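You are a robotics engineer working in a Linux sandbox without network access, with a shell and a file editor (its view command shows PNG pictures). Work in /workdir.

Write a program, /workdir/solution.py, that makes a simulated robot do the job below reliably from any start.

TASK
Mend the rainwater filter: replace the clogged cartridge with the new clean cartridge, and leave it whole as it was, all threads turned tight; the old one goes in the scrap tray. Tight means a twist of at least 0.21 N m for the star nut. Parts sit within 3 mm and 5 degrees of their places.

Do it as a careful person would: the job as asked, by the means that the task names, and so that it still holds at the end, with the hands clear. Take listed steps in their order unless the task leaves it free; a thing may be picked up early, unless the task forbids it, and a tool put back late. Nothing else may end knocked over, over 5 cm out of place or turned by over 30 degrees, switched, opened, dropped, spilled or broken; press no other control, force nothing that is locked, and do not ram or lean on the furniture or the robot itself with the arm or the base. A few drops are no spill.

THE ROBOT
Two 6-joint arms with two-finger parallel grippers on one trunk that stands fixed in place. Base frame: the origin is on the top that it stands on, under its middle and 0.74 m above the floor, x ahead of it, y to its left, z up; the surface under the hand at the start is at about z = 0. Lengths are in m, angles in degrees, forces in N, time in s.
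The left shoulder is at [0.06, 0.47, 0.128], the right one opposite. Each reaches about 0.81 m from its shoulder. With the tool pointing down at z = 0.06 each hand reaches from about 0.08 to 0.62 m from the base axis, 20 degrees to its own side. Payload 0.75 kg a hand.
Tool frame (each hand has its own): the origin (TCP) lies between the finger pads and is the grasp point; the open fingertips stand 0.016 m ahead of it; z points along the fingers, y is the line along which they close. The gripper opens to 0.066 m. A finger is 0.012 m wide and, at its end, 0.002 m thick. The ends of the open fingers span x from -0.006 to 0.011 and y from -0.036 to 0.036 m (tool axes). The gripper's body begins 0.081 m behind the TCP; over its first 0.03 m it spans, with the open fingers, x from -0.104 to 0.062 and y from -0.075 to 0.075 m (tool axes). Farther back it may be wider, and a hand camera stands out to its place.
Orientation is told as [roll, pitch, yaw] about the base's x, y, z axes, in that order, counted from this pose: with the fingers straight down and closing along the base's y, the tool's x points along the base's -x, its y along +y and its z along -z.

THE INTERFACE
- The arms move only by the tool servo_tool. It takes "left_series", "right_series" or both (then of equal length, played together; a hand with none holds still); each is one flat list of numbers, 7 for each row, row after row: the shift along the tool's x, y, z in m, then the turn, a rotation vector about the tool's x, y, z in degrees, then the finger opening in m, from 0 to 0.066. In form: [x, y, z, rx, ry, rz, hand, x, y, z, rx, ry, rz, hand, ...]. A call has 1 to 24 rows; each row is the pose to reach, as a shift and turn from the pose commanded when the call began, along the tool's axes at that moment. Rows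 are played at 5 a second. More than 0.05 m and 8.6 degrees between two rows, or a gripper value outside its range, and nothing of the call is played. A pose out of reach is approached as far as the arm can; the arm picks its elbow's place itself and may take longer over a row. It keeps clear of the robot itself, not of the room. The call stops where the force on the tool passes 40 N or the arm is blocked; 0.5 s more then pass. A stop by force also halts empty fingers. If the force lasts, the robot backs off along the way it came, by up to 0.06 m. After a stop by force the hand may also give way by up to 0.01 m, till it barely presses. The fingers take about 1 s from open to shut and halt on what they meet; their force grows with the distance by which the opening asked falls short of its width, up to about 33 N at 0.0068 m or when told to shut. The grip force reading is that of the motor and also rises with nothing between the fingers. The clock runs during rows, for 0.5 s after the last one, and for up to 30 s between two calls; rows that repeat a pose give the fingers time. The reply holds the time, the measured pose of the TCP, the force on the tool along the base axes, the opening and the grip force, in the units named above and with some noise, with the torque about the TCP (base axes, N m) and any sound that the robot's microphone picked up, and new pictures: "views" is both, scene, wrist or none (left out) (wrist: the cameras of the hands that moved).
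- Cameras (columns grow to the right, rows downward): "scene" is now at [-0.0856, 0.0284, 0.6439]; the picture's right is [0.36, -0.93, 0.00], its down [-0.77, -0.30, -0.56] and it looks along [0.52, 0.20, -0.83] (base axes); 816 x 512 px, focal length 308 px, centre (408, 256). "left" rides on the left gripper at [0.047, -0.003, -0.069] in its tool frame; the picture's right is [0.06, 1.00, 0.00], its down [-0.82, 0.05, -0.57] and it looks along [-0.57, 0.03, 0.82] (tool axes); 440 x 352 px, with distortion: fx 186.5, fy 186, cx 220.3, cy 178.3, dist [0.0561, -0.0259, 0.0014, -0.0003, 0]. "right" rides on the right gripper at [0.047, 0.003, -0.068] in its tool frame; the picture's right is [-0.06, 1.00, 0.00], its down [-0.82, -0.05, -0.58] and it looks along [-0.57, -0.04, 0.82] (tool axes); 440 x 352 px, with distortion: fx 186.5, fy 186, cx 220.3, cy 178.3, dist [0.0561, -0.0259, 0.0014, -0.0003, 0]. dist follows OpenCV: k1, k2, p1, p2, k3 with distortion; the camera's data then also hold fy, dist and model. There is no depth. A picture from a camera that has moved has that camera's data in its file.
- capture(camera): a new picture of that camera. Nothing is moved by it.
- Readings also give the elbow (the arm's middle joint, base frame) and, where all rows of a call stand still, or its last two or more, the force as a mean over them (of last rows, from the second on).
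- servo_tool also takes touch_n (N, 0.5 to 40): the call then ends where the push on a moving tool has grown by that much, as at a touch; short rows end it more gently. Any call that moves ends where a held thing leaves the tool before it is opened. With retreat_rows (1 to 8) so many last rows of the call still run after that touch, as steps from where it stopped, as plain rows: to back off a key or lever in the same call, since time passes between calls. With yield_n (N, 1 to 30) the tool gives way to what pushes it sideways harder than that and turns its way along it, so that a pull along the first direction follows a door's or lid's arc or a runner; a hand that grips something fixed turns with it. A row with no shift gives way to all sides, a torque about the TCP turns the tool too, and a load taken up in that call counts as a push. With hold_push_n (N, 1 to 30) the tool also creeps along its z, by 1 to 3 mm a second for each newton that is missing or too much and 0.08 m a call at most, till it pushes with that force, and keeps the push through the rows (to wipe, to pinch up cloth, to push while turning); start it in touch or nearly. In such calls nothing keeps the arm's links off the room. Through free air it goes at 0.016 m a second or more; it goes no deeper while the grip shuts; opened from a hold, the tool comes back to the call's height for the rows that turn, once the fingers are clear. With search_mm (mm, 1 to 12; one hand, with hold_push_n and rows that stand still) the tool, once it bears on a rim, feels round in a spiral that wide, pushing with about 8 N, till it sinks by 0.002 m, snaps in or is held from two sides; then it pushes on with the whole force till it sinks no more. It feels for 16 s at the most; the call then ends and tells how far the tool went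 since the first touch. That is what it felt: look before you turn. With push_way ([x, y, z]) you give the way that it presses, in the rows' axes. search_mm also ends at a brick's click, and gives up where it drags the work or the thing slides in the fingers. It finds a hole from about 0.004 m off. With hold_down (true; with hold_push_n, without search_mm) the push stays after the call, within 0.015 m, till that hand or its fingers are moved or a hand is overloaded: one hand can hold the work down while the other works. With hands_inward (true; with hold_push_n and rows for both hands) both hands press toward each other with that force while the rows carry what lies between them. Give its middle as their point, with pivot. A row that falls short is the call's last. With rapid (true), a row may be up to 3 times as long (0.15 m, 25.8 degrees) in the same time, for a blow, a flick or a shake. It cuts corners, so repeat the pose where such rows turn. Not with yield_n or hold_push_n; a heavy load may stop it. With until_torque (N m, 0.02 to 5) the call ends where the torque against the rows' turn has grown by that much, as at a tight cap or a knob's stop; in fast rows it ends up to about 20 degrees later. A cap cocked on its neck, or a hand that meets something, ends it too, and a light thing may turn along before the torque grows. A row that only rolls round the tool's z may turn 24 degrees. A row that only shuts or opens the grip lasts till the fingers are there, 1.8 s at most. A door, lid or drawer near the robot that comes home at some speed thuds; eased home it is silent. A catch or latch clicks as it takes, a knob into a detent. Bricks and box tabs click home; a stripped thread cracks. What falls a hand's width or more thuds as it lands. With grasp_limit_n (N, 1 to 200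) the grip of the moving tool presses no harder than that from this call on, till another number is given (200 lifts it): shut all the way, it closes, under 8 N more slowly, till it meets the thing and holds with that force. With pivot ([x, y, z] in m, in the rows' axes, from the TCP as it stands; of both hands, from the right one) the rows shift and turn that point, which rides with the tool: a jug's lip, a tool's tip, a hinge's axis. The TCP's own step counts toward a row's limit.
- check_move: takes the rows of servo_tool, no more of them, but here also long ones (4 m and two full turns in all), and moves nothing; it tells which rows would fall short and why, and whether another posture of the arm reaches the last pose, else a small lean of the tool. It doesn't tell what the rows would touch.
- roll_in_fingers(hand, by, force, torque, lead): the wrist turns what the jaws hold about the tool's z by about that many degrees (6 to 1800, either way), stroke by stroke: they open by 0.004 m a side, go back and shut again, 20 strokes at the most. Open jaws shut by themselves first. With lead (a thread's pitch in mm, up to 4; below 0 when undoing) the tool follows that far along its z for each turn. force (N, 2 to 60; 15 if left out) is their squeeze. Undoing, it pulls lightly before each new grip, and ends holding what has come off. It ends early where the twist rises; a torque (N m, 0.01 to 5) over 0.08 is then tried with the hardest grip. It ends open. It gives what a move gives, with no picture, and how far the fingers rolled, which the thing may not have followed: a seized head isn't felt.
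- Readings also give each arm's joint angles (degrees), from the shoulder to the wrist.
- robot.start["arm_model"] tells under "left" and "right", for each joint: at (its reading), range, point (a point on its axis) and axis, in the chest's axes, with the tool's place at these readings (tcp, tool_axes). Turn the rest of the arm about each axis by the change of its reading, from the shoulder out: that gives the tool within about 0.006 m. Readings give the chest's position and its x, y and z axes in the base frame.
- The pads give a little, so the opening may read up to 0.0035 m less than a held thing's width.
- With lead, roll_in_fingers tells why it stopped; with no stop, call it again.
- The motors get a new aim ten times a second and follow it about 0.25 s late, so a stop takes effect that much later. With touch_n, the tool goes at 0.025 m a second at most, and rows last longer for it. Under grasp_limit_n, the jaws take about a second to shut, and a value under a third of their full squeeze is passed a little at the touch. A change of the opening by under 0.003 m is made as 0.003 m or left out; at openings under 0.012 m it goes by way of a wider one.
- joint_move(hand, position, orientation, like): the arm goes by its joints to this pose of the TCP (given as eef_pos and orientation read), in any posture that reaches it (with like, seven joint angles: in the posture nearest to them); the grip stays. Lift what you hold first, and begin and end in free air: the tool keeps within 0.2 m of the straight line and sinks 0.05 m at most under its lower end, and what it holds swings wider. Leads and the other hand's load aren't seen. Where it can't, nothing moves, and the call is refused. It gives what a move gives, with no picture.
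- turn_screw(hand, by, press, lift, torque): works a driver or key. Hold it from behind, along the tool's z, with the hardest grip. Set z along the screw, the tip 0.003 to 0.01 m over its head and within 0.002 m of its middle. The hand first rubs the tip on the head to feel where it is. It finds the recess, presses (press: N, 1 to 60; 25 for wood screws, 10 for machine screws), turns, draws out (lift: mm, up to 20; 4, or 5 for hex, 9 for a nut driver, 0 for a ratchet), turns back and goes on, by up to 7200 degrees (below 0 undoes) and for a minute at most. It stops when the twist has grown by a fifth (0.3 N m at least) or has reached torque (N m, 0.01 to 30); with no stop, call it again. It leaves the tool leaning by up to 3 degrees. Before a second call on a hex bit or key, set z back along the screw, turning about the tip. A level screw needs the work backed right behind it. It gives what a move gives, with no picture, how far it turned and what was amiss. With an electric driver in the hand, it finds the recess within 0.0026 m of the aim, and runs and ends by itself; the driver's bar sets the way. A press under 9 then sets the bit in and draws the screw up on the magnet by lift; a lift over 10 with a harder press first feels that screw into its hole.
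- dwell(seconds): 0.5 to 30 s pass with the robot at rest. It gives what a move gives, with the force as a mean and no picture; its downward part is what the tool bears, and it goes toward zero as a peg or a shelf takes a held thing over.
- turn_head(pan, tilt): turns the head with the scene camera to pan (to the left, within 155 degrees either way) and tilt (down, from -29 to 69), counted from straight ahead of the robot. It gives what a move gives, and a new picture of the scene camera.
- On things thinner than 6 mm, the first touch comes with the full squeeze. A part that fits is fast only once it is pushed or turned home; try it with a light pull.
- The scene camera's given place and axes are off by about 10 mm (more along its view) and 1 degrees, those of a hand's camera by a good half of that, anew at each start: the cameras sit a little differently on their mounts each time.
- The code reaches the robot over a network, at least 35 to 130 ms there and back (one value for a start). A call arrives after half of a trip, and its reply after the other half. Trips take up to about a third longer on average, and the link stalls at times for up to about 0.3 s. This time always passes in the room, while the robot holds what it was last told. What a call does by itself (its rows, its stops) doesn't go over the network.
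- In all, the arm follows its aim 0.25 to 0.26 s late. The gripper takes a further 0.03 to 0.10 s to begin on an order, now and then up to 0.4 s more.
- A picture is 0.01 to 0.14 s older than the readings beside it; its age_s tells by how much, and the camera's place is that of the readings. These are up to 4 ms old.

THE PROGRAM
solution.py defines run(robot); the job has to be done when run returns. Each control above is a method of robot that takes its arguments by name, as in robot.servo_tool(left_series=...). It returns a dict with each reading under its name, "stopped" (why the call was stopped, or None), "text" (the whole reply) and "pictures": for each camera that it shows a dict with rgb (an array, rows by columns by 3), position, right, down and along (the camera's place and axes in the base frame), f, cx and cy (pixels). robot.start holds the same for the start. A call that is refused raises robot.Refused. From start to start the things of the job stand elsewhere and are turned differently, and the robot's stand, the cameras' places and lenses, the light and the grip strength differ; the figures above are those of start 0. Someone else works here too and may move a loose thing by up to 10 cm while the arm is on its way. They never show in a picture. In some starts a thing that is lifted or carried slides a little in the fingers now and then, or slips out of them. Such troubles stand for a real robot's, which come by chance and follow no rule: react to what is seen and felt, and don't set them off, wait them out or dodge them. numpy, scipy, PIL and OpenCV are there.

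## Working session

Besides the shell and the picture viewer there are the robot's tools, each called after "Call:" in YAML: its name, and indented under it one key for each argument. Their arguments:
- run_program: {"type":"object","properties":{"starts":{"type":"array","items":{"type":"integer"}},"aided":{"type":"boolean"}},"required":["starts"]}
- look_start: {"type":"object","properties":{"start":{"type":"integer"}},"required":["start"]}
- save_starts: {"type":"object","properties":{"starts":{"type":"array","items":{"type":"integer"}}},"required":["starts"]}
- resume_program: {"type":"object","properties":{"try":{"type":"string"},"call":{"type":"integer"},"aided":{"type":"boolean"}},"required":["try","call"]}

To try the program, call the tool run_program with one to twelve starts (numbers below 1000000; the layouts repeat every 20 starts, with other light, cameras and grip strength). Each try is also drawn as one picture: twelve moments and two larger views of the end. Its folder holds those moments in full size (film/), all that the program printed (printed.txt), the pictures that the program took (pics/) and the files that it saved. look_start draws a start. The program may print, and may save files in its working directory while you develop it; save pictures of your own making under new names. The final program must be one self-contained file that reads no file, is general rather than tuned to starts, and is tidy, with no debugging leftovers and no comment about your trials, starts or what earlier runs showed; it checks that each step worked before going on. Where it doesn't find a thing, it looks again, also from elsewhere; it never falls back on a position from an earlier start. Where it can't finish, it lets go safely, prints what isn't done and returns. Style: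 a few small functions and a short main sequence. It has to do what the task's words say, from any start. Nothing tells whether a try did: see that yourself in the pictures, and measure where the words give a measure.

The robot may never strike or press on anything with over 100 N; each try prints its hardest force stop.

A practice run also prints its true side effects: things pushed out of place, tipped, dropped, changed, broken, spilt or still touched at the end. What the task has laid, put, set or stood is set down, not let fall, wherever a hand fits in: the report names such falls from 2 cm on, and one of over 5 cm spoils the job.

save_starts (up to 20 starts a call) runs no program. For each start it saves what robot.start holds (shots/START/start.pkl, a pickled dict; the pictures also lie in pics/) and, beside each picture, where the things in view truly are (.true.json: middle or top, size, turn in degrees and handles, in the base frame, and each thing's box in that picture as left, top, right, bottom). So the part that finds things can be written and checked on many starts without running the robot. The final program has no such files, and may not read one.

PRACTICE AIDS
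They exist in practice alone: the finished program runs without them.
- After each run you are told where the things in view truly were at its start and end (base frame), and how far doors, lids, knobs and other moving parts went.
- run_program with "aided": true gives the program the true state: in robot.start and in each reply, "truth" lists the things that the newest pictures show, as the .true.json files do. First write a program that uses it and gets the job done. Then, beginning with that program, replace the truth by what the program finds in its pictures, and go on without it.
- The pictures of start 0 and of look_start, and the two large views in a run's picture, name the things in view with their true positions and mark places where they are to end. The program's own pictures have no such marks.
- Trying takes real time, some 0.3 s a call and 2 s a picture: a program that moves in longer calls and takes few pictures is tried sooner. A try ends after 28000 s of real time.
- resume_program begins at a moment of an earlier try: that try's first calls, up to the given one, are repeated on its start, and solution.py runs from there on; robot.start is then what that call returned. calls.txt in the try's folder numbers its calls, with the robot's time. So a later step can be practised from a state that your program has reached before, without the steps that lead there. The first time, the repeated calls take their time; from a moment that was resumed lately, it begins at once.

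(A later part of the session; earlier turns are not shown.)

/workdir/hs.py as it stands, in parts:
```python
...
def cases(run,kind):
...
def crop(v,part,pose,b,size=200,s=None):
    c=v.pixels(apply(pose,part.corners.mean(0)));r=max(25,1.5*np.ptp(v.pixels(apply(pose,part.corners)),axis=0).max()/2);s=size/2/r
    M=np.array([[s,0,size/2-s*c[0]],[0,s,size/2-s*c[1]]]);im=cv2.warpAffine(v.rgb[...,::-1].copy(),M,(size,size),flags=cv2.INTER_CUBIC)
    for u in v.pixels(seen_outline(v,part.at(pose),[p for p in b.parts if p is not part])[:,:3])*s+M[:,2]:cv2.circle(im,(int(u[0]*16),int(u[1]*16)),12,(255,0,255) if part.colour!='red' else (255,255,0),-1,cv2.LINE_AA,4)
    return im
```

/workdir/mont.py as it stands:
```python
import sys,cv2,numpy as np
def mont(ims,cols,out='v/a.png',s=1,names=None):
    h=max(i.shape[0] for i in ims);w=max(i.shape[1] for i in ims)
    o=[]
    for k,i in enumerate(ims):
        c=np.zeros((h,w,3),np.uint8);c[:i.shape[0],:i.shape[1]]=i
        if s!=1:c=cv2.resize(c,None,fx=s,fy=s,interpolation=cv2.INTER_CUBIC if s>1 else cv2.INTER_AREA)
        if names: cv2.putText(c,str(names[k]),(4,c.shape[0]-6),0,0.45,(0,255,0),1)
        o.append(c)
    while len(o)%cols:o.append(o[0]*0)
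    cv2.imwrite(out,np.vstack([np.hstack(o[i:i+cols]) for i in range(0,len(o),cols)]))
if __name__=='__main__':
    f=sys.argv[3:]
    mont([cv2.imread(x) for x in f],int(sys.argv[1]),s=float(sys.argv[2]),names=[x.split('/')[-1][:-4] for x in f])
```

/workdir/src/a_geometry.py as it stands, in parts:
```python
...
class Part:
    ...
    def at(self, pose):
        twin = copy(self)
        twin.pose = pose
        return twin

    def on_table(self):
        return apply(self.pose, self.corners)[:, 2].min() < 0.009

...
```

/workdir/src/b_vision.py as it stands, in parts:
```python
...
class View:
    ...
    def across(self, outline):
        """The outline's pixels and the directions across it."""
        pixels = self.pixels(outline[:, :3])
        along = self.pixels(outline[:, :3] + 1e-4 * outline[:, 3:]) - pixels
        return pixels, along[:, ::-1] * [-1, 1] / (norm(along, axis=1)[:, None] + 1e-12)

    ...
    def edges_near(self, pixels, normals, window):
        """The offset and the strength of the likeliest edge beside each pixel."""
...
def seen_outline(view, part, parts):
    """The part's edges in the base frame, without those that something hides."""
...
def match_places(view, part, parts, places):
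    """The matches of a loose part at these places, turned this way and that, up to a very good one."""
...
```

```bash
cd /workdir && cat src/e_job.py
```

```text
# ---------------------------------------------------------------- finding things

def find_filter(bench):
    """Finds the filter in the head's picture and sets that camera right by it."""
    for pan in (0, 20, -20):
        view = bench.overview(pan)
        for foot in likely_filters(view):
            for _ in range(3):
                bench.put_filter(foot)
                match = match_landmarks(view, bench.parts, spread(12, 1.5), windows=(9, 7, 5, 4, 3, 2, 2))
                foot = at_height(upright(match.motion() @ foot), 0)
            dbg('filter', match.share, match.count, bench.base.pose[:2, 3] * 1000, yaw_of(foot) / DEG, match.step * U)  #dev
            if match.share > 0.65:
                bench.head_error = inv(view.pose) @ inv(match.motion()) @ view.pose
                return
    raise Failed("the filter is not to be seen")


def other_views(bench, near):
    """Views from the head, turned this way and that, and then from the hands."""
    for pan in (0, 20, -20):
        yield bench.overview(pan)
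    for arm in sorted(bench.arms, key=lambda arm: apart(arm.rest, near)):
        way = (near[:3, 3] - arm.shoulder) * [1, 1, 0]
        above = arm.shoulder * [1, 1, 0] + way * np.clip(norm(way), 0.25, 0.44) / norm(way) + UP * 0.28
        for heading in (0, 100, -100):
            bench.travel(arm, arm.facing(above, heading * DEG))
            yield bench.look(arm)
        bench.travel(arm, arm.rest)


def spot_part(bench, view, part, reach, fallen):
    return seek_tray(view) if part is bench.tray else bench.seek(view, part, reach, fallen)


def find(bench, part):
    """Looks everywhere for a loose part."""
    known = part.pose is not None
    for view in other_views(bench, part.pose if known else bench.base.pose):
        back = known and part.seat is not None and part.at_seat() and len(part.missed) < 2
        pose = match_at_seat(bench, view, part, 0.75) if back else None
        if pose is None:
            pose = spot_part(bench, view, part, 0.45, known)
        if pose is not None:
            part.pose, part.fixed = pose, False
            dbg('found', part.name, pose[:3, 3] * 1000, pose[:3, 2], tru(part.name))  #dev
            return
    raise Failed(f"the {part.name} is not to be seen")


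def survey(bench):
    """Notes which loose parts have been moved and where the table is bare."""
    view = bench.overview()
    for part in bench.parts:
        if part.on_table() and not part.fixed and not part.fallen():
            pose = spot_part(bench, view, part, 0.13, False)
            dbg('survey', part.name, None if pose is None else step_to(pose, part.pose) * U)  #dev
            if pose is not None and apart(pose, part.pose) > 0.02:
                part.pose = pose
    bench.map_table(view)


def calibrate(bench, arm, nut):
    """Learns where the hand's camera sits by the fingers, and where the hand is by the filter."""
    way = (arm.shoulder - nut.seat[:3, 3]) * [1, 1, 0]
    above = nut.seat[:3, 3] + way / norm(way) * 0.04 + UP * 0.085
    for heading in (0, 35, -35):
        bench.travel(arm, arm.facing(above, heading * DEG))
        shots = []
        for opening in (0.02, 0.04, OPEN):
            arm.set_grip(opening)
            picture = arm.picture()
            shots.append((View(picture, inv(arm.told) @ camera_pose(picture)), arm.opening))
        arm.mount = find_mount(shots)
        if arm.mount is not None:
            view = arm.view()
            match = seek_landmarks(view, bench.parts, arm.camera_doubt(), nut)
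            if match:
                arm.learn(view, match)
                break
    else:
        raise Failed(f"the {arm.side} hand's camera does not make out the filter")
    for heading in (60, -60):
        arm.move(arm.facing(above - UP * 0.02, heading * DEG))
        view = arm.view()
        match = seek_landmarks(view, bench.parts, arm.camera_doubt(), nut)
        dbg('calibrate', match and (match.share, match.count, match.step * U))  #dev
        if match:
            arm.learn(view, match)


def get_ready(bench):
    for arm in bench.arms:
        arm.move(at_height(arm.pose, 0.32))
        arm.move(arm.rest)
    find_filter(bench)
    for arm, nut in zip(bench.arms, bench.nuts):
        calibrate(bench, arm, nut)
        bench.travel(arm, arm.rest)
    find(bench, bench.tray)
    find(bench, bench.new)
    survey(bench)
    for part in (bench.cover, bench.strainer):
        grip = choose_grip(bench, part, None)
        part.spot = bench.free_spot(grip.arm, part, inv(grip.tool) @ part.pose)[1]


def best_match(bench, view, part, guesses, doubt, enough=0.6):
    """The pose that fits best near the guesses, or None. The first guess is the likeliest."""
    found = []
    for guess in guesses:
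        found += [match_part(view, part, bench.parts, twirled(guess, angle * DEG), doubt, windows=(5, 4, 3, 2, 2))
                  for angle in ((0, 20, -20) if part in bench.nuts else (0,))]
        if max(match.merit for match in found) > 0.85:
            break
    best = max(found, key=lambda match: match.merit - norm((match.pose - guesses[0])[:3, 2:] * [0.7, 8]))
    dbg('merit', part.name, np.array([m.merit for m in found])[:8], best.merit)  #dev
    return best.pose if best.merit > enough else None


def match_at_seat(bench, view, part, enough=0.6):
    """The pose of a part that is in its place, or hangs askew over it; or None."""
    seat = pose_of(part.seat[:3, 3], upright(part.pose)[:3, :3])
    if part in bench.nuts:
        return best_match(bench, view, part, [raised(seat, rise) for rise in (0, 0.004, 0.008)],
                          spread([0.7, 0.7, 2], [0.3, 0.3, 8]), enough)
    foot = seat @ pose_of(-UP * part.height)
    tips = [angle * DEG * np.r_[way, 0] for angle in (6, 12, 18) for way in ring(1)[::9]]
    guesses = [nudged(foot, np.r_[UP * 0.04 * norm(tip), tip]) @ pose_of(UP * part.height) for tip in tips]
    return best_match(bench, view, part, [seat, *guesses], spread(1.5, 1.5), enough)


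def check_loose(bench, arm, part):
    """Measures a part that the hand is over; it may have been moved, have fallen, or sit askew."""
    view = bench.look(arm)
    pose = match_at_seat(bench, view, part) if part.at_seat() else bench.seek(view, part, 0.13)
    dbg('standing', part.name, None if pose is None else (step_to(pose, part.pose) * U, pose[:3, 3] * 1000, pose[:3, 2]), tru(part.name))  #dev
    if pose is None:
        part.missed.append(part.pose)
        raise Lost(f"the {part.name} is not where it was")
    part.pose, part.missed = pose, []


def check_hold(bench, arm):
    """Measures how the held part lies in the fingers; it may have slid or tipped between them."""
    view, part = bench.look(arm), arm.held
    axes, own = np.kron(np.eye(2), arm.pose[:3, :3]), np.r_[0, 0, 0, part.pose[:3, 2]]
    doubt = axes @ spread([1, 0.5, 1.5], [0.3, 0.7, 1]) @ axes.T + np.outer(own, own) * (part in bench.nuts) * 0.02
    guesses = [raised(arm.pose @ pose_of(0, turn([0, tip * DEG, 0])) @ arm.hold, -slide)
               for tip in (0, 8, -8) for slide in (0, 0.005, 0.01)]
    pose = best_match(bench, view, part, guesses, doubt, 0.5)
    dbg('hold', part.name, None if pose is None else (step_to(pose, part.pose) * U, pose[:3, 3] * 1000, tilt_of(pose) / DEG), tru(part.name))  #dev
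    if pose is not None:
        part.pose, arm.hold = pose, inv(arm.pose) @ pose
    return pose is not None


# ---------------------------------------------------------------- handling parts

Grip = namedtuple("Grip", "cost arm lean tool goal")


def places_for(part, goal):
    """The poses that a part may end in: the cover keeps its way round, the rest may be turned."""
    return [goal] if part.period == np.pi and goal is part.seat else part.spins(goal)


def grip_option(bench, arm, part, goal, lean):
    """The best grip with this arm and lean, or None."""
    taking = bench.easiest(arm, grip_poses(part, lean), part)
    if taking is None:
        return None
    hold = inv(taking[1]) @ part.pose
    if goal is None:
        leaving = bench.free_spot(arm, part, hold)
    else:
        leaving = bench.easiest(arm, [place @ inv(hold) for place in places_for(part, goal)], part)
    dbg('grip', part.name, arm.side, lean / DEG, taking[0], leaving and leaving[0])  #dev
    steep = abs(lean) if not part.fallen() else 0.5 * (tilt_of(part.pose) - abs(lean))
    return leaving and Grip(taking[0] + leaving[0] + 0.07 * steep, arm, lean, taking[1], goal)


def choose_grip(bench, part, goal):
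    """A grip that serves to bring the part to the goal, or else to stand it on a free spot."""
    arms = [bench.arms[bench.nuts.index(part)]] if part in bench.nuts else bench.arms
    plans = [(goal, (0,) if part.period else (0, 12, 24)), (None, (12, 24, 36))]
    for aim, leans in [(None, (-40, -30, -15, -1, 1, 30, 42))] if part.fallen() else plans:
        grips = [grip_option(bench, arm, part, aim, lean * DEG) for arm in arms for lean in leans]
        if any(grips):
            return min(filter(None, grips), key=lambda grip: grip.cost)
    raise Failed(f"the {part.name} is out of reach")


def close_on(arm, part):
    arm.set_grip(0)
    if abs(arm.opening - part.width) > 0.005:
        raise Lost(f"the fingers missed the {part.name}")


def let_go(arm, part):
    arm.held = None
    arm.set_grip(min(part.width + 0.022, OPEN))
    arm.move(raised(arm.pose, 0.045), 0.01)


def lift(bench, arm, part):
    """Raises a gripped part, which the fingers have centred, clear of what it stood on."""
    arm.held, arm.hold, part.fixed = part, inv(arm.pose) @ part.pose, False
    arm.hold[1, 3] = 0
    arm.update()
    check_hold(bench, arm)
    if arm.move(raised(arm.pose, CLEAR if part.on_table() else part.depth + CLEAR), 0.005):
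        let_go(arm, part)
        raise Mishap(f"the {part.name} does not come free")
    check_hold(bench, arm)


def reach_for(bench, part, goal):
    """Brings an open hand over a part, following it if it has moved; tells the grip to take."""
    for _ in range(5):
        planned, grip = part.pose, choose_grip(bench, part, goal)
        for other in set(bench.arms) - {grip.arm}:
            bench.retire(other)
        grip.arm.grip = part.width + 0.024
        bench.travel(grip.arm, raised(grip.tool, 0.07 if part.fallen() else 0.045))
        check_loose(bench, grip.arm, part)
        tool = min(grip_poses(part, grip.lean), key=lambda tool: norm(tool - grip.tool))
        if norm(step_to(tool, grip.tool) * [1, 1, 1, 0.03, 0.03, 0.03]) < 0.012 and part.pose[:3, 2] @ planned[:3, 2] > 0.9:
            return grip._replace(tool=tool)
    raise Lost(f"the {part.name} is not where it seemed")


def take(bench, part, goal=None):
    """Picks a part up, with an arm that can also bring it to the goal."""
    if part in bench.nuts and part.at_seat():
        arm = unscrew(bench, part)
        lift(bench, arm, part)
        return arm
    grip = reach_for(bench, part, goal)
    arm, fallen = grip.arm, part.fallen()
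    arm.move(raised(grip.tool, 0.008), 0.008, touch_n=15)
    arm.settle(raised(grip.tool, 0.008), 0.0012)
    arm.move(grip.tool, 0.004)
    close_on(arm, part)
    lift(bench, arm, part)
    if fallen or grip.goal is not goal:
        park(bench, arm)
        raise Mishap(f"the {part.name} had to be put within reach, upright")
    return arm


def lower(arm, goal):
    """Lowers the held part toward a pose until something bears it."""
    stalls = 0
    for _ in range(8):
        before = arm.pose[2, 3]
        arm.move(raised(goal, -0.006) @ inv(arm.hold), 0.0025, touch_n=5 + 3 * stalls)
        stalls = stalls + 1 if arm.pose[2, 3] > before - 0.002 else 0
        dbg('lower', (arm.held.pose[2, 3] - goal[2, 3]) * 1000, arm.reply[arm.side + '_ft_force'])  #dev
        if arm.held.pose[2, 3] < goal[2, 3] + 0.0015 or stalls == 2:
            return


def easiest_place(bench, arm, places):
    option = bench.easiest(arm, [place @ inv(arm.hold) for place in places], arm.held)
    if option is None:
        raise Mishap(f"the {arm.held.name} lies too badly in the fingers")
    return option[1] @ arm.hold


def carry_over(bench, arm, place, height):
    bench.travel(arm, raised(place, height) @ inv(arm.hold))
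    check_hold(bench, arm)


def set_down(bench, arm, place):
    """Stands the held part at the place that it hangs over."""
    part = arm.held
    arm.move(raised(place, 0.012) @ inv(arm.hold), 0.01, touch_n=12)
    check_hold(bench, arm)
    lower(arm, place)
    if part.pose[2, 3] > place[2, 3] + 0.012:
        raise Mishap(f"something is in the way of the {part.name}")
    part.pose = at_height(part.pose if part.fallen() else upright(part.pose), place[2, 3])
    let_go(arm, part)
    check_loose(bench, arm, part)


def park(bench, arm):
    option, arm.held.spot = bench.free_spot(arm, arm.held, arm.hold), None
    if option is None:
        raise Failed(f"there is no room for the {arm.held.name}")
    carry_over(bench, arm, option[1], 0.025)
    set_down(bench, arm, option[1])


def take_off(bench, part):
    park(bench, take(bench, part))


def in_tray(bench, part):
    corners = apply(inv(bench.tray.pose) @ part.pose, part.corners)
    return part.on_table() and abs(corners[:, :2]).max() < 0.08


def scrap(bench, part):
    """Stands a part in the middle of the tray, which may be moved meanwhile."""
    if part.fallen() and in_tray(bench, part):
        return
    arm = take(bench, part, raised(bench.tray.pose, 0.004 + part.height))
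    for _ in range(4):
        place = easiest_place(bench, arm, part.spins(raised(bench.tray.pose, 0.004 + part.height)))
        carry_over(bench, arm, place, 0.055)
        tray = best_match(bench, bench.look(arm), bench.tray, [bench.tray.pose], spread([8, 8, 2], [1, 1, 5]))
        if tray is not None and apart(tray, part.pose) < 0.025:
            set_down(bench, arm, place)
            break
        find(bench, bench.tray)
    if not in_tray(bench, part):
        raise Mishap(f"the {part.name} is not in the tray")


def last_look_at(bench, part):
    """The scrap may have been moved since it was put away."""
    find(bench, part)
    if not in_tray(bench, part):
        scrap(bench, part)
        bench.overview()


def sits(part, pose, height):
    miss = step_to(part.pose, pose)
    return norm(miss[:2]) < 0.004 and abs(miss[2]) < height and norm(miss[3:5]) < 5 * DEG


def line_up(bench, arm, place):
    """Holds the part just over its close fit, straight above its place."""
    above = raised(place, arm.held.fit + 0.006)
    if not arm.reaches(above @ inv(arm.hold)):
        raise Mishap(f"the {arm.held.name} lies too badly in the fingers")
    arm.move(above @ inv(arm.hold), 0.004, touch_n=15)
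    if not check_hold(bench, arm):
        raise Mishap(f"the {arm.held.name} is not to be seen in the fingers")
    arm.settle(above @ inv(arm.hold), 0.0007)


def put_in(bench, part):
    """Seats a part in the filter, and lets go only when it is right down."""
    arm = take(bench, part, part.seat)
    place = easiest_place(bench, arm, places_for(part, part.seat))
    carry_over(bench, arm, place, part.depth + CLEAR)
    if arm.move(raised(place, part.depth + CLEAR - 0.005) @ inv(arm.hold)):
        raise Mishap(f"the {part.name} met something")
    for _ in range(5):
        line_up(bench, arm, place)
        lower(arm, place)
        if check_hold(bench, arm) and sits(part, place, 0.004):
            part.pose = place
            let_go(arm, part)
            check_loose(bench, arm, part)
            if not sits(part, place, 0.004):
                raise Mishap(f"the {part.name} sits askew")
            part.pose, part.fixed = at_height(upright(part.pose), place[2, 3]), True
            return
    raise Mishap(f"the {part.name} does not go in")


# ---------------------------------------------------------------- the nuts

PITCH = 0.00125
STROKE = 240 * DEG
TIGHT = 0.4


def approach_nut(bench, nut, heading):
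    """Brings the open fingers round a nut on its stud."""
    arm = bench.arms[bench.nuts.index(nut)]
    arm.grip = nut.width + 0.016
    bench.travel(arm, arm.facing(nut.pose[:3, 3] + UP * 0.04, heading))
    nut.fixed = False
    check_loose(bench, arm, nut)
    arm.move(arm.facing(on_stud(nut)[:3, 3] + UP * 0.006, arm.heading(arm.pose)), 0.008, touch_n=15)
    return arm


def on_stud(nut):
    return pose_of([*nut.seat[:2, 3], max(nut.pose[2, 3], nut.seat[2, 3])], upright(nut.pose)[:3, :3])


def grip_nut(arm, nut, heading):
    """Takes a new grip on a nut on its stud, with the wrist rolled near this heading."""
    if not arm.grip:
        arm.set_grip(nut.width + 0.016)
    nut.pose = on_stud(nut)
    tools = [pose @ pose_of(0, FINGERS_DOWN) for pose in nut.spins(nut.pose)]
    tool = min(tools, key=lambda tool: abs(arm.heading(tool) - heading))
    arm.roll(-arm.swing(tool))
    arm.settle(tool, 0.0012)
    close_on(arm, nut)


def turn_nut(arm, nut, angle, **options):
    before = arm.pose
    stopped = arm.roll(angle, **options)
    turned = arm.heading(before) - arm.heading(arm.pose)
    nut.pose = raised(spun(nut.pose, -turned), -turned * PITCH / (2 * np.pi))
    return stopped


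def leave_nut(bench, arm, nut):
    let_go(arm, nut)
    arm.move(arm.facing(arm.pose[:3, 3]))
    check_loose(bench, arm, nut)
    if not sits(nut, nut.seat, 0.003):
        raise Mishap(f"the {nut.name} binds before it is down")
    nut.pose, nut.fixed = at_height(on_stud(nut), nut.seat[2, 3]), True


def unscrew(bench, nut):
    """Undoes a nut stroke by stroke; ends with it loose in the fingers."""
    arm = approach_nut(bench, nut, -STROKE / 2)
    for _ in range(16):
        grip_nut(arm, nut, -STROKE / 2)
        turn_nut(arm, nut, -STROKE)
        hold = inv(arm.pose) @ nut.pose
        if nut.pose[2, 3] > nut.seat[2, 3] + 0.0055 and arm.tug():
            nut.pose = arm.pose @ hold
            return arm
    raise Mishap(f"the {nut.name} does not come off")


def start_thread(bench, arm, nut):
    """Sets the held nut on its stud and turns it until it holds against a tug."""
    for _ in range(5):
        tool = arm.facing(nut.seat[:3, 3], STROKE / 2)
        place = pose_of(nut.seat[:3, 3], upright(tool @ arm.hold)[:3, :3])
        carry_over(bench, arm, place, nut.depth + CLEAR)
        if tilt_of(pose_of(0, FINGERS_DOWN) @ arm.hold) > 4 * DEG or norm(arm.hold[:2, 3]) > 0.003:
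            raise Mishap(f"the {nut.name} lies too badly in the fingers")
        line_up(bench, arm, place)
        lower(arm, raised(place, 0.007))
        if check_hold(bench, arm) and sits(nut, raised(place, 0.007), 0.004):
            arm.roll(STROKE, until_torque=0.2)
            pose = nut.pose
            if not arm.tug():
                arm.held, nut.pose = None, pose_of(nut.seat[:3, 3] + UP * 0.007, upright(pose)[:3, :3])
                return
        arm.move(raised(arm.pose, 0.01))
    raise Mishap(f"the {nut.name} does not take the thread")


def screw_on(bench, nut):
    """Runs a nut down until it bears, and eases it again: one nut alone tips the cover, the less
    so the nearer the other one is."""
    arm = take(bench, nut, nut.seat)
    start_thread(bench, arm, nut)
    for _ in range(18):
        grip_nut(arm, nut, STROKE / 2)
        if turn_nut(arm, nut, STROKE, until_torque=0.13):
            turn_nut(arm, nut, 6 * DEG)
            dbg('snug', arm.twist(), tru('nut', 'cover'))  #dev
            if arm.twist() > 0.14:
                grip_nut(arm, nut, -STROKE / 2)
                turn_nut(arm, nut, -(70 if any(other.fixed for other in bench.nuts) else 200) * DEG)
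                return leave_nut(bench, arm, nut)
    raise Mishap(f"the {nut.name} does not go down")


def tighten(bench, nut):
    """Turns a nut on in ever smaller steps until it is tight, or so firm that the fingers slip.
    The wrist's friction adds to the twist that is read, hence the wide margin."""
    arm, twists = approach_nut(bench, nut, STROKE / 2), [0]
    while len(twists) < 150:
        if arm.grip or arm.heading(arm.pose) < -STROKE / 2:
            grip_nut(arm, nut, STROKE / 2)
        turn_nut(arm, nut, np.clip(50 * (TIGHT - twists[-1]), 3, min(3 * len(twists), 15)) * DEG)
        twists.append(arm.twist())
        dbg('twist', arm.twist(), 0, arm.heading(arm.pose) / DEG, tru('nut', 'cover'))  #dev
        if min(twists[-2:]) > TIGHT or min(twists[-30:]) > 0.32:
            return leave_nut(bench, arm, nut)
    raise Mishap(f"the {nut.name} does not come tight")


# ---------------------------------------------------------------- the job

def free_hands(bench, part):
    """After a mishap: sets down what is held and takes the hands out of the way."""
    for arm in bench.arms:
        if arm.held:
            if arm.held.at_seat():
                arm.move(raised(arm.held.seat, arm.held.depth + CLEAR) @ pose_of(0, arm.held.pose[:3, :3])
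                         @ inv(arm.hold), 0.005)
            park(bench, arm)
        elif apart(arm.pose, arm.rest) > 0.03:
            let_go(arm, part)


def persist(bench, step, part):
    """Does one step, and after a mishap finds the part and tries again."""
    troubled = False
    for _ in range(12):
        try:
            if troubled:
                free_hands(bench, part)
                if isinstance(troubled, Lost):
                    find(bench, part)
            survey(bench)
            return step(bench, part)
        except Mishap as mishap:
            print(f"{mishap}; trying again")
            dbg('MISHAP', mishap, tru(part.name))  #dev
            troubled = mishap
    raise Failed(str(troubled))


def give_up(bench, part):
    try:
        free_hands(bench, part)
        bench.overview()
    except (Failed, Mishap) as trouble:
        print(f"The hands are not clear: {trouble}.")


def run(robot):
    bench = Bench(robot)
    steps = [*((take_off, part) for part in (*bench.nuts, bench.cover, bench.strainer)), (scrap, bench.old),
             *((put_in, part) for part in (bench.new, bench.strainer, bench.cover)),
             *((screw_on, nut) for nut in bench.nuts), *((tighten, nut) for nut in (*bench.nuts, bench.nuts[0])),
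             (last_look_at, bench.old)]
    try:
        get_ready(bench)
        while steps:
            checkpoint((bench, len(steps)))  #dev
            persist(bench, *steps[0])
            steps.pop(0)
        print("The filter is whole and tight; the clogged cartridge is in the scrap tray.")
    except (Failed, Mishap) as trouble:
        dbg('STOPPED', trouble)  #dev
        print(f"Stopped: {trouble}. Not done:",
              "; ".join(f"{step.__name__.replace('_', ' ')} the {part.name}" for step, part in steps))
        give_up(bench, steps[0][1] if steps else bench.cover)
```

```bash
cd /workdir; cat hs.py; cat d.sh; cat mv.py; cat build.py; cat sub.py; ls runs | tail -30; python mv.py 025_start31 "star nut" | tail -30
```

```text
"""offline access to the wrist shots of aided runs"""
import solution as S
from solution import *
from mont import mont
import glob,re,os,copy
S.dbg=lambda *a:0
def cases(run,kind):
    d=f'runs/{run}'
    st,log=pickle.load(open(d+'/log.pkl','rb'));shots={n:(p,parts) for n,p,parts in pickle.load(open(d+'/shots.pkl','rb'))}
    states=pickle.load(open(d+'/states.pkl','rb'));b=loads(states[min(states)])[0]
    files={};k=0;pics=sorted(glob.glob(d+'/pics/*.png'))[3:]
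    for n,(c,a,o) in enumerate(log,1):
        for cam in o['pictures']: files[n]=(pics[k],cam);k+=1
    for l in open(d+'/dbg.txt'):
        m=re.match(r'\[(\d+) \S+\] '+kind+r' (left nut|right nut|cover|strainer|clogged cartridge|clean cartridge)',l)
        if not m:continue
        n=int(m[1]);f,cam=files[n];assert cam in f
        pic={**log[n-1][2]['pictures'][cam],'rgb':cv2.imread(f)[...,::-1]};arm=b.arms[cam=='right']
        v=View(pic,shots[n][0]);arm.pose=v.pose@inv(arm.mount)
        op=[o[cam+'_opening'] for c,a,o in log[:n] if cam+'_opening' in o][-1];blind_fingers(v,arm.pose,op)
        P={p.name:p for p in (b.base,b.cover,b.strainer,b.old,b.new,*b.nuts,b.tray)}
        for name,pose,fixed in shots[n][1]:P[name].pose,P[name].fixed=pose,fixed
        part=P[m[2]];T=[o['truth'] for c,a,o in log[:n] if o.get('truth')][-1]
        T=[t for t in T if m[2].split()[-1] in t['name'] and ('cartr' not in m[2] or m[2] in t['name'])]
        T=min(T,key=lambda t:norm(np.array(t['centre'][:2])-part.pose[:2,3]),default=None)
        yield n,b,arm,v,part,T
def head_views(run):
    """(call, bench as of the last checkpoint before, view, truth)"""
    d=f'runs/{run}'
    st,log=pickle.load(open(d+'/log.pkl','rb'));states=pickle.load(open(d+'/states.pkl','rb'))
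    k=0;pics=sorted(glob.glob(d+'/pics/*.png'))[3:]
    for n,(c,a,o) in enumerate(log,1):
        for cam in o['pictures']:
            f=pics[k];k+=1
            if cam=='scene' and any(s<=n for s in states):
                b=loads(states[max(s for s in states if s<=n)])[0]
                pic={**o['pictures'][cam],'rgb':cv2.imread(f)[...,::-1]}
                yield n,b,View(pic,camera_pose(pic)@b.head_error),o.get('truth')
def fresh(b):
    """the parts of an old bench, remade with the present models"""
    for k,new in dict(cover=make_cover(),strainer=make_strainer(),old=make_cartridge("clogged cartridge"),new=make_cartridge("clean cartridge")).items():
        o=getattr(b,k);new.pose,new.seat,new.spot,new.fixed=o.pose,o.seat,o.spot,o.fixed;setattr(b,k,new)
    for i,o in enumerate(b.nuts):
        new=make_nut(o.name);new.pose,new.seat,new.spot,new.fixed=o.pose,o.seat,o.spot,o.fixed;b.nuts[i]=new
    return b
def all_views(run):
    """(call, camera, bench, view, truth) for every head picture and every look"""
    d=f'runs/{run}'
    st,log=pickle.load(open(d+'/log.pkl','rb'));states=pickle.load(open(d+'/states.pkl','rb'))
    shots={n:(p,parts) for n,p,parts in pickle.load(open(d+'/shots.pkl','rb'))}
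    k=0;pics=sorted(glob.glob(d+'/pics/*.png'))[3:];op={}
    for n,(c,a,o) in enumerate(log,1):
        op.update({s:o[s+'_opening'] for s in('left','right') if s+'_opening' in o})
        for cam in o['pictures']:
            f=pics[k];k+=1
            if not any(s<=n for s in states) or (cam!='scene' and n not in shots):continue
            def make(f=f,cam=cam,n=n,o=o,op=dict(op)):
                b=fresh(loads(states[max(s for s in states if s<=n)])[0])
                pic={**o['pictures'][cam],'rgb':cv2.imread(f)[...,::-1]}
                P={p.name:p for p in (b.base,b.cover,b.strainer,b.old,b.new,*b.nuts,b.tray)}
                m=max((s for s in shots if s<=n),default=-1)
                if m>=max(s for s in states if s<=n):
                    for name,pose,fixed in shots[m][1]:P[name].pose,P[name].fixed=pose,fixed
                if cam=='scene':v=View(pic,camera_pose(pic)@b.head_error)
                else:
                    arm=b.arms[cam=='right'];v=View(pic,shots[n][0]);arm.pose=v.pose@inv(arm.mount);blind_fingers(v,arm.pose,op[cam])
                return b,v
            yield n,cam,make,o.get('truth') or []
def crop(v,part,pose,b,size=200,s=None):
    c=v.pixels(apply(pose,part.corners.mean(0)));r=max(25,1.5*np.ptp(v.pixels(apply(pose,part.corners)),axis=0).max()/2);s=size/2/r
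    M=np.array([[s,0,size/2-s*c[0]],[0,s,size/2-s*c[1]]]);im=cv2.warpAffine(v.rgb[...,::-1].copy(),M,(size,size),flags=cv2.INTER_CUBIC)
    for u in v.pixels(seen_outline(v,part.at(pose),[p for p in b.parts if p is not part])[:,:3])*s+M[:,2]:cv2.circle(im,(int(u[0]*16),int(u[1]*16)),12,(255,0,255) if part.colour!='red' else (255,255,0),-1,cv2.LINE_AA,4)
    return im
#!/bin/bash
# d.sh run_start from to [pattern to drop]
awk -v a=${2:-0} -v b=${3:-99999} '{n=substr($1,2)+0; if(n>=a&&n<=b)print}' runs/$1/dbg.txt | grep -v "${4:-look \|settle\|survey}" | sed 's/; the commanded pose.*//; s/array//g; s/  */ /g; s/\[ /[/g; s/ \]/]/g; s/stopped in row/row/; s/the force on the tool changed by as much as was asked/touch/; s/servo_tool//' | cut -c1-230
"""mv.py run name : when did the truth of a thing change"""
import sys,pickle,numpy as np
st,log=pickle.load(open(f'runs/{sys.argv[1]}/log.pkl','rb'))
last={}
for n,(k,a,o) in enumerate([('s',{},st)]+log):
    for t in o.get('truth') or []:
        if any(x in t['name'] for x in sys.argv[2:]):
            c=np.array(t.get('centre'));key=t['name']
            L=last.setdefault(key,[])
            if not any(np.linalg.norm(c-p)<0.004 for p in L):
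                print(n,k,key,c,t['yaw'],t.get('tilt'));L.append(c)
#!/usr/bin/env python3
"""build.py final | build.py exp.py [run_dir call]"""
import sys,glob,pickle,base64
s=''.join(open(f).read() for f in sorted(glob.glob('src/[a-z]_*.py')))
if sys.argv[1]!='final':
    s=s.replace('def run(robot):','def real_run(robot):')+open('src/dev.py').read()
    if len(sys.argv)>2: s+='N0=%s\n'%sys.argv[-1]+'STATE=base64.b64decode(%r)\n'%base64.b64encode(pickle.load(open(sys.argv[2]+'/states.pkl','rb'))[int(sys.argv[3])])
    s+=open(sys.argv[1]).read()
if sys.argv[1]=='final': s=''.join(l for l in s.splitlines(True) if not l.rstrip().endswith('#dev'))
open('solution.py','w').write(s.rstrip()+'\n');compile(s,'solution.py','exec')
def sub(f,a,b):
    f='src/'+{'a':'a_geometry','b':'b_vision','c':'c_arm','d':'d_bench','e':'e_job','dev':'dev'}.get(f,f)+'.py'
    s=open(f).read(); assert s.count(a)==1,(f,a,s.count(a)); open(f,'w').write(s.replace(a,b))
def between(f,a,z,b):
    f='src/'+{'a':'a_geometry','b':'b_vision','c':'c_arm','d':'d_bench','e':'e_job','dev':'dev'}.get(f,f)+'.py'
    s=open(f).read(); assert s.count(a)==1,(f,a,s.count(a)); i=s.index(a); j=s.index(z,i+1) if z else len(s); open(f,'w').write(s[:i]+b+s[j:])
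016_start12
016_start13
016_start14
016_start19
016_start2
016_start3
016_start4
016_start6
016_start7
016_start8
017_start4
018_start4
019_start6
020_start8
021_start11
022_start11
023_start8
024_start6
025_start20
025_start21
025_start22
025_start23
025_start24
025_start25
025_start26
025_start27
025_start28
025_start29
025_start30
025_start31
111 servo_tool star nut [0.165 0.325 0.05 ] 32.0 1
112 servo_tool star nut [0.164 0.325 0.043] 32.0 1
114 servo_tool star nut [0.163 0.325 0.03 ] 31.0 1
116 servo_tool star nut [0.163 0.323 0.019] 32.0 1
152 servo_tool star nut [ 0.27  -0.002  0.147] 24.0 0
187 servo_tool star nut [ 0.27  -0.002  0.151] 136.0 0
188 servo_tool star nut [ 0.27  -0.001  0.163] 137.0 0
190 servo_tool star nut [ 0.27  -0.001  0.192] 137.0 0
192 servo_tool star nut [ 0.137 -0.159  0.177] 33.0 1
193 servo_tool star nut [ 0.139 -0.158  0.044] 32.0 0
195 servo_tool star nut [ 0.138 -0.159  0.03 ] 31.0 0
197 servo_tool star nut [ 0.138 -0.159  0.019] 31.0 0
365 servo_tool star nut [0.163 0.324 0.039] 32.0 0
367 servo_tool star nut [0.184 0.326 0.175] 45.0 1
368 servo_tool star nut [0.271 0.161 0.175] 156.0 0
370 servo_tool star nut [0.271 0.16  0.16 ] 155.0 0
372 servo_tool star nut [0.269 0.162 0.157] 155.0 1
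434 servo_tool star nut [ 0.135 -0.229  0.016] 4.0 90
443 servo_tool star nut [ 0.135 -0.229  0.034] 4.0 90
445 servo_tool star nut [ 0.135 -0.228  0.043] 3.0 90
446 servo_tool star nut [ 0.168 -0.203  0.053] 12.0 72
447 servo_tool star nut [ 0.295 -0.098  0.045] 22.0 3
449 servo_tool star nut [ 0.294 -0.093  0.03 ] 40.0 3
451 servo_tool star nut [ 0.295 -0.094  0.019] 39.0 3
453 servo_tool star nut [ 0.298 -0.09   0.019] 38.0 2
470 servo_tool star nut [ 0.297 -0.092  0.036] 37.0 1
472 servo_tool star nut [ 0.298 -0.094  0.197] 37.0 1
473 servo_tool star nut [ 0.285 -0.047  0.198] 156.0 1
474 servo_tool star nut [ 0.269 -0.002  0.174] -85.0 0
479 servo_tool star nut [ 0.27  -0.002  0.159] -87.0 1
```

```bash
cd /workdir && grep -n "survey right nut\|MISHAP\|found right" runs/025_start31/dbg.txt | cut -c1-200; ./d.sh 025_start31 355 440 | grep -i "travel\|stop" | head -30; python - <<'E'
import pickle
st,log=pickle.load(open('runs/025_start31/log.pkl','rb'))
for n,(k,a,o) in enumerate(log,1):
    if 197<=n<=436 and o.get('pictures'):
        T=[(t['centre'],t.get('tilt')) for t in o.get('truth') or [] if 'nut' in t['name']]
        print(n,k,list(o['pictures']),T)
E
```

```text
161:[203 377.4] survey right nut [ -0.46  -0.62   0.08  -0.04   0.02 -57.99]
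197:[226 414.4] survey right nut None
239:[251 456.1] survey right nut None
286:[277 495.5] survey right nut None
332:[304 539.4] survey right nut None
374:[330 581.2] survey right nut None
412:[357 623.8] survey right nut None
470:[432 769.7] survey right nut None
507:[456 809.2] MISHAP the right nut had to be put within reach, upright [([0.27, 0.162, 0.144], -44.0, 0), ([0.298, -0.091, 0.019], 38.0, 0)]
512:[461 819.3] survey right nut [-0.99 -0.46 -0.06  0.02 -0.03 -0.15]
[357 623.8] travel left [218.55 431.51 320.3] [200. 330.] [178.35 300.68 79.06] [320.3 79.06 79.06] 0
[366 635.7] travel left [177.93 301.07 52.42] [200. 300.] [281.53 135.93 186.15] [52.42 187.15 187.15] 0
[428 762.7] travel left [281.29 137.05 209.39] [250.64 283.48] [220. 429.9 318.2] [209.39 209.39 318.2] 0
[432 769.7] travel right [217.58 -430.71 321.72] [200. -330.] [140.79 -182.16 77.86] [321.72 77.86 77.86] 0
[435 775.4] travel right [139.79 -182.36 77.3] [137.5 -207.75] [135.21 -233.14 89.72] [77.3 77.3 89.72] 0
200 capture ['right'] [([0.163, 0.324, 0.019], 0), ([0.138, -0.159, 0.019], 0)]
203 turn_head ['scene'] [([0.163, 0.324, 0.019], 0), ([0.138, -0.159, 0.019], 0)]
206 capture ['left'] [([0.163, 0.324, 0.019], 0), ([0.138, -0.159, 0.019], 0)]
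211 capture ['left'] [([0.163, 0.324, 0.019], 0), ([0.138, -0.159, 0.019], 0)]
213 capture ['left'] [([0.163, 0.324, 0.019], 0), ([0.138, -0.159, 0.019], 0)]
217 capture ['left'] [([0.163, 0.324, 0.019], 0), ([0.138, -0.159, 0.019], 0)]
219 capture ['left'] [([0.163, 0.324, 0.019], 0), ([0.138, -0.159, 0.019], 0)]
223 capture ['left'] [([0.163, 0.324, 0.019], 0), ([0.138, -0.159, 0.019], 0)]
226 turn_head ['scene'] [([0.163, 0.324, 0.019], 0), ([0.138, -0.159, 0.019], 0)]
230 capture ['left'] [([0.163, 0.324, 0.019], 0), ([0.138, -0.159, 0.019], 0)]
236 capture ['left'] [([0.163, 0.324, 0.019], 0), ([0.138, -0.159, 0.019], 0)]
238 capture ['left'] [([0.163, 0.324, 0.019], 0), ([0.138, -0.159, 0.019], 0)]
242 capture ['left'] [([0.163, 0.324, 0.019], 0), ([0.138, -0.159, 0.019], 0)]
244 capture ['left'] [([0.163, 0.324, 0.019], 0), ([0.138, -0.159, 0.019], 0)]
248 capture ['left'] [([0.163, 0.324, 0.019], 0), ([0.138, -0.159, 0.019], 0)]
251 turn_head ['scene'] [([0.163, 0.324, 0.019], 0), ([0.138, -0.159, 0.019], 0)]
254 capture ['left'] [([0.163, 0.324, 0.019], 0), ([0.138, -0.159, 0.019], 0)]
260 capture ['left'] [([0.163, 0.324, 0.019], 0), ([0.138, -0.159, 0.019], 0)]
262 capture ['left'] [([0.163, 0.324, 0.019], 0), ([0.138, -0.159, 0.019], 0)]
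266 capture ['left'] [([0.163, 0.324, 0.019], 0), ([0.138, -0.159, 0.019], 0)]
267 capture ['left'] [([0.163, 0.324, 0.019], 0), ([0.138, -0.159, 0.019], 0)]
269 capture ['left'] [([0.163, 0.324, 0.019], 0), ([0.138, -0.159, 0.019], 0)]
273 capture ['left'] [([0.163, 0.324, 0.019], 0), ([0.138, -0.159, 0.019], 0)]
277 turn_head ['scene'] [([0.163, 0.324, 0.019], 0), ([0.138, -0.159, 0.019], 0)]
280 capture ['right'] [([0.163, 0.324, 0.019], 0), ([0.138, -0.159, 0.019], 0)]
285 capture ['right'] [([0.163, 0.324, 0.019], 0), ([0.138, -0.159, 0.019], 0)]
287 capture ['right'] [([0.163, 0.324, 0.019], 0), ([0.138, -0.159, 0.019], 0)]
290 capture ['right'] [([0.163, 0.324, 0.019], 0), ([0.138, -0.159, 0.019], 0)]
293 capture ['right'] [([0.163, 0.324, 0.019], 0), ([0.138, -0.159, 0.019], 0)]
297 capture ['right'] [([0.163, 0.324, 0.019], 0), ([0.138, -0.159, 0.019], 0)]
300 capture ['right'] [([0.163, 0.324, 0.019], 0), ([0.138, -0.159, 0.019], 0)]
304 turn_head ['scene'] [([0.163, 0.324, 0.019], 0), ([0.138, -0.159, 0.019], 0)]
307 capture ['left'] [([0.163, 0.324, 0.019], 0), ([0.138, -0.159, 0.019], 0)]
311 capture ['left'] [([0.163, 0.324, 0.019], 0), ([0.138, -0.159, 0.019], 0)]
313 capture ['left'] [([0.163, 0.324, 0.019], 0), ([0.138, -0.159, 0.019], 0)]
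316 capture ['left'] [([0.163, 0.324, 0.019], 0), ([0.138, -0.159, 0.019], 0)]
319 capture ['left'] [([0.163, 0.324, 0.019], 0), ([0.138, -0.159, 0.019], 0)]
322 capture ['left'] [([0.163, 0.324, 0.019], 0), ([0.138, -0.159, 0.019], 0)]
325 capture ['left'] [([0.163, 0.324, 0.019], 0), ([0.138, -0.159, 0.019], 0)]
330 turn_head ['scene'] [([0.163, 0.324, 0.019], 0), ([0.138, -0.159, 0.019], 0)]
333 capture ['left'] [([0.163, 0.324, 0.019], 0), ([0.138, -0.159, 0.019], 0)]
338 capture ['left'] [([0.163, 0.324, 0.019], 0), ([0.138, -0.159, 0.019], 0)]
340 capture ['left'] [([0.163, 0.324, 0.019], 0), ([0.138, -0.159, 0.019], 0)]
344 capture ['left'] [([0.163, 0.324, 0.019], 0), ([0.138, -0.159, 0.019], 0)]
347 capture ['left'] [([0.163, 0.324, 0.019], 0), ([0.138, -0.159, 0.019], 0)]
350 capture ['left'] [([0.163, 0.324, 0.019], 0), ([0.138, -0.159, 0.019], 0)]
353 capture ['left'] [([0.163, 0.324, 0.019], 0), ([0.138, -0.159, 0.019], 0)]
357 turn_head ['scene'] [([0.163, 0.324, 0.019], 0), ([0.138, -0.159, 0.019], 0)]
360 capture ['left'] [([0.163, 0.324, 0.019], 0), ([0.138, -0.159, 0.019], 0)]
364 capture ['left'] [([0.163, 0.323, 0.019], 0), ([0.138, -0.159, 0.019], 0)]
366 capture ['left'] [([0.163, 0.324, 0.039], 0), ([0.138, -0.159, 0.019], 0)]
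369 capture ['left'] [([0.271, 0.161, 0.175], 0), ([0.138, -0.159, 0.019], 0)]
371 capture ['left'] [([0.271, 0.16, 0.16], 0), ([0.138, -0.159, 0.019], 0)]
378 capture ['left'] [([0.27, 0.162, 0.151], 0), ([0.138, -0.159, 0.019], 0)]
428 capture ['left'] [([0.27, 0.162, 0.144], 0), ([0.138, -0.159, 0.019], 0)]
432 turn_head ['scene'] [([0.27, 0.162, 0.144], 0), ([0.138, -0.159, 0.019], 0)]
435 capture ['right'] [([0.27, 0.162, 0.144], 0), ([0.135, -0.229, 0.016], 90)]
```

```bash
cd /workdir && grep -h -B1 "standing \(left\|right\) nut" runs/025_start*/dbg.txt | grep "seek" | awk '{print $4,$5,$6}' | sort | awk '{a[$1]=a[$1]" "$3} END{for(k in a)print k,a[k]}'; echo; for p in "cover" "strainer" "clean cartridge" "clogged cartridge"; do echo $p; grep -h -B1 "standing $p" runs/025_start*/dbg.txt | grep "seek" | sed "s/.*$p //" | awk '{print $1}' | sort | tr '\n' ' '; echo; done
echo HEAD; for p in "left nut" "right nut" "cover" "strainer" "clean cartridge" "clogged cartridge"; do echo $p; grep -h -B1 "survey $p" runs/025_start*/dbg.txt | grep "seek $p" | sed "s/.*$p //" | awk '{printf "%.1f\n",$1}' | sort | uniq -c| tr '\n' ' '; echo; done
echo AT SEAT/HOLD; for p in "left nut" "right nut" "cover" "strainer" "clean cartridge" "clogged cartridge"; do for k in standing hold; do echo -n "$k $p: "; grep -h -B1 "\] $k $p" runs/025_start*/dbg.txt | grep "merit $p" | awk '{printf "%.1f\n",$NF}' | sort | uniq -c| tr '\n' ' '; echo; done; done
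```

```text
left  0.839 0.839 0.875 0.893 0.911 0.929 0.929 0.946 0.946 0.946 0.946 0.946 0.946 0.946 0.962 0.964 0.964 0.964 0.982 0.982 0.982 1 1
right  0.536 0.643 0.706 0.732 0.836 0.857 0.857 0.857 0.86 0.875 0.893 0.893 0.911 0.911 0.923 0.929 0.929 0.929 0.929 0.929 0.929 0.929 0.943 0.946 0.946 0.964 1

cover
0.73 0.733 0.76 0.77 0.775 0.79 0.792 0.794 0.796 0.808 0.814 0.816 0.816 0.817 0.84 0.88 0.882 0.961 0.99 1 1 1 1 
strainer
0.878 0.901 0.904 0.915 0.925 0.933 0.938 0.939 0.943 0.952 0.953 0.968 0.975 0.976 0.976 0.988 1 1 1 1 1 1 
clean cartridge
0.842 0.85 0.867 0.882 0.895 0.9 0.902 0.909 0.924 0.927 0.943 
clogged cartridge
0.83 0.853 0.872 0.874 0.875 0.883 0.895 0.926 0.947 0.957 0.989 
HEAD
left nut
     15 0.6       8 0.7       9 0.8      43 0.9      18 1.0 
right nut
      3 0.5      40 0.6       8 0.7       6 0.8      29 0.9       7 1.0 
cover
      1 0.7      25 0.8      10 0.9      21 1.0 
strainer
     34 1.0 
clean cartridge
     83 0.9       1 1.0 
clogged cartridge
     65 0.9      35 1.0 
AT SEAT/HOLD
standing left nut:       2 0.8      39 0.9      26 1.0 
hold left nut:       1 0.8      30 0.9      81 1.0 
standing right nut:      28 0.9      17 1.0 
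hold right nut:       3 0.8      33 0.9      77 1.0 
standing cover:       9 0.9      14 1.0 
hold cover:       1 0.6       2 0.7       5 0.8      20 0.9      72 1.0 
standing strainer:       2 0.8      12 0.9       9 1.0 
hold strainer:      18 0.8      59 0.9      23 1.0 
standing clean cartridge:       2 0.9       9 1.0 
hold clean cartridge:       5 0.7      28 0.8      22 0.9 
standing clogged cartridge:       4 0.8       8 0.9 
hold clogged cartridge:       1 0.5       6 0.6      18 0.7      15 0.8       5 0.9 
```

```bash
cd /workdir && cat > t24.py <<'E'
from hs import *
import sys
ims=[]
for run in sys.argv[1:]:
  for n,b,arm,v,part,T in cases(run,'standing'):
    if 'nut' not in part.name or not part.on_table():continue
    ms=list(match_places(v,part,b.parts,[part.pose]));m=max(ms,key=lambda m:m.merit)
    o=seen_outline(v,part.at(m.pose),[p for p in b.parts if p is not part]);px,nr=v.across(o);off,st=v.edges_near(px,nr,2)
    print(run,n,part.name,'%.2f'%m.merit,m.count,'near %.2f strong %.2f'%((abs(off)<1).mean(),(st>4).mean()),np.percentile(st,[10,50,90]).round(1))
    im=crop(v,part,m.pose,b,300);cv2.putText(im,f'{run[-2:]} {n} {m.merit:.2f}',(3,15),0,.5,(255,255,255));ims.append(im)
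while len(ims)%5:ims.append(ims[0]*0)
cv2.imwrite('v/a.png',np.vstack([np.hstack(ims[i:i+5]) for i in range(0,len(ims),5)]))
E
python t24.py 025_start24 025_start25 025_start26
```

```text
025_start24 118 left nut 0.96 56 near 0.96 strong 1.00 [11.9 20.9 29.3]
025_start24 197 right nut 0.54 56 near 0.52 strong 0.80 [ 0.  14.5 18.1]
025_start24 206 right nut 0.54 56 near 0.64 strong 0.70 [ 0.   8.2 17.8]
025_start25 115 left nut 0.84 56 near 0.84 strong 1.00 [10.3 23.6 32.4]
025_start25 192 right nut 0.89 56 near 0.88 strong 1.00 [ 9.9 17.  23.2]
025_start25 359 left nut 0.89 56 near 0.88 strong 0.98 [10.2 26.6 37.2]
025_start25 443 right nut 0.93 56 near 0.91 strong 1.00 [ 9.2 17.5 24.6]
025_start26 120 left nut 0.96 52 near 0.98 strong 1.00 [13.4 28.7 37.2]
025_start26 206 right nut 0.88 56 near 0.88 strong 0.98 [ 8.1 15.1 23.2]
025_start26 376 left nut 0.96 56 near 0.96 strong 1.00 [15.5 25.9 43.6]
025_start26 459 right nut 1.00 52 near 1.00 strong 1.00 [ 7.5 14.  18.7]
```

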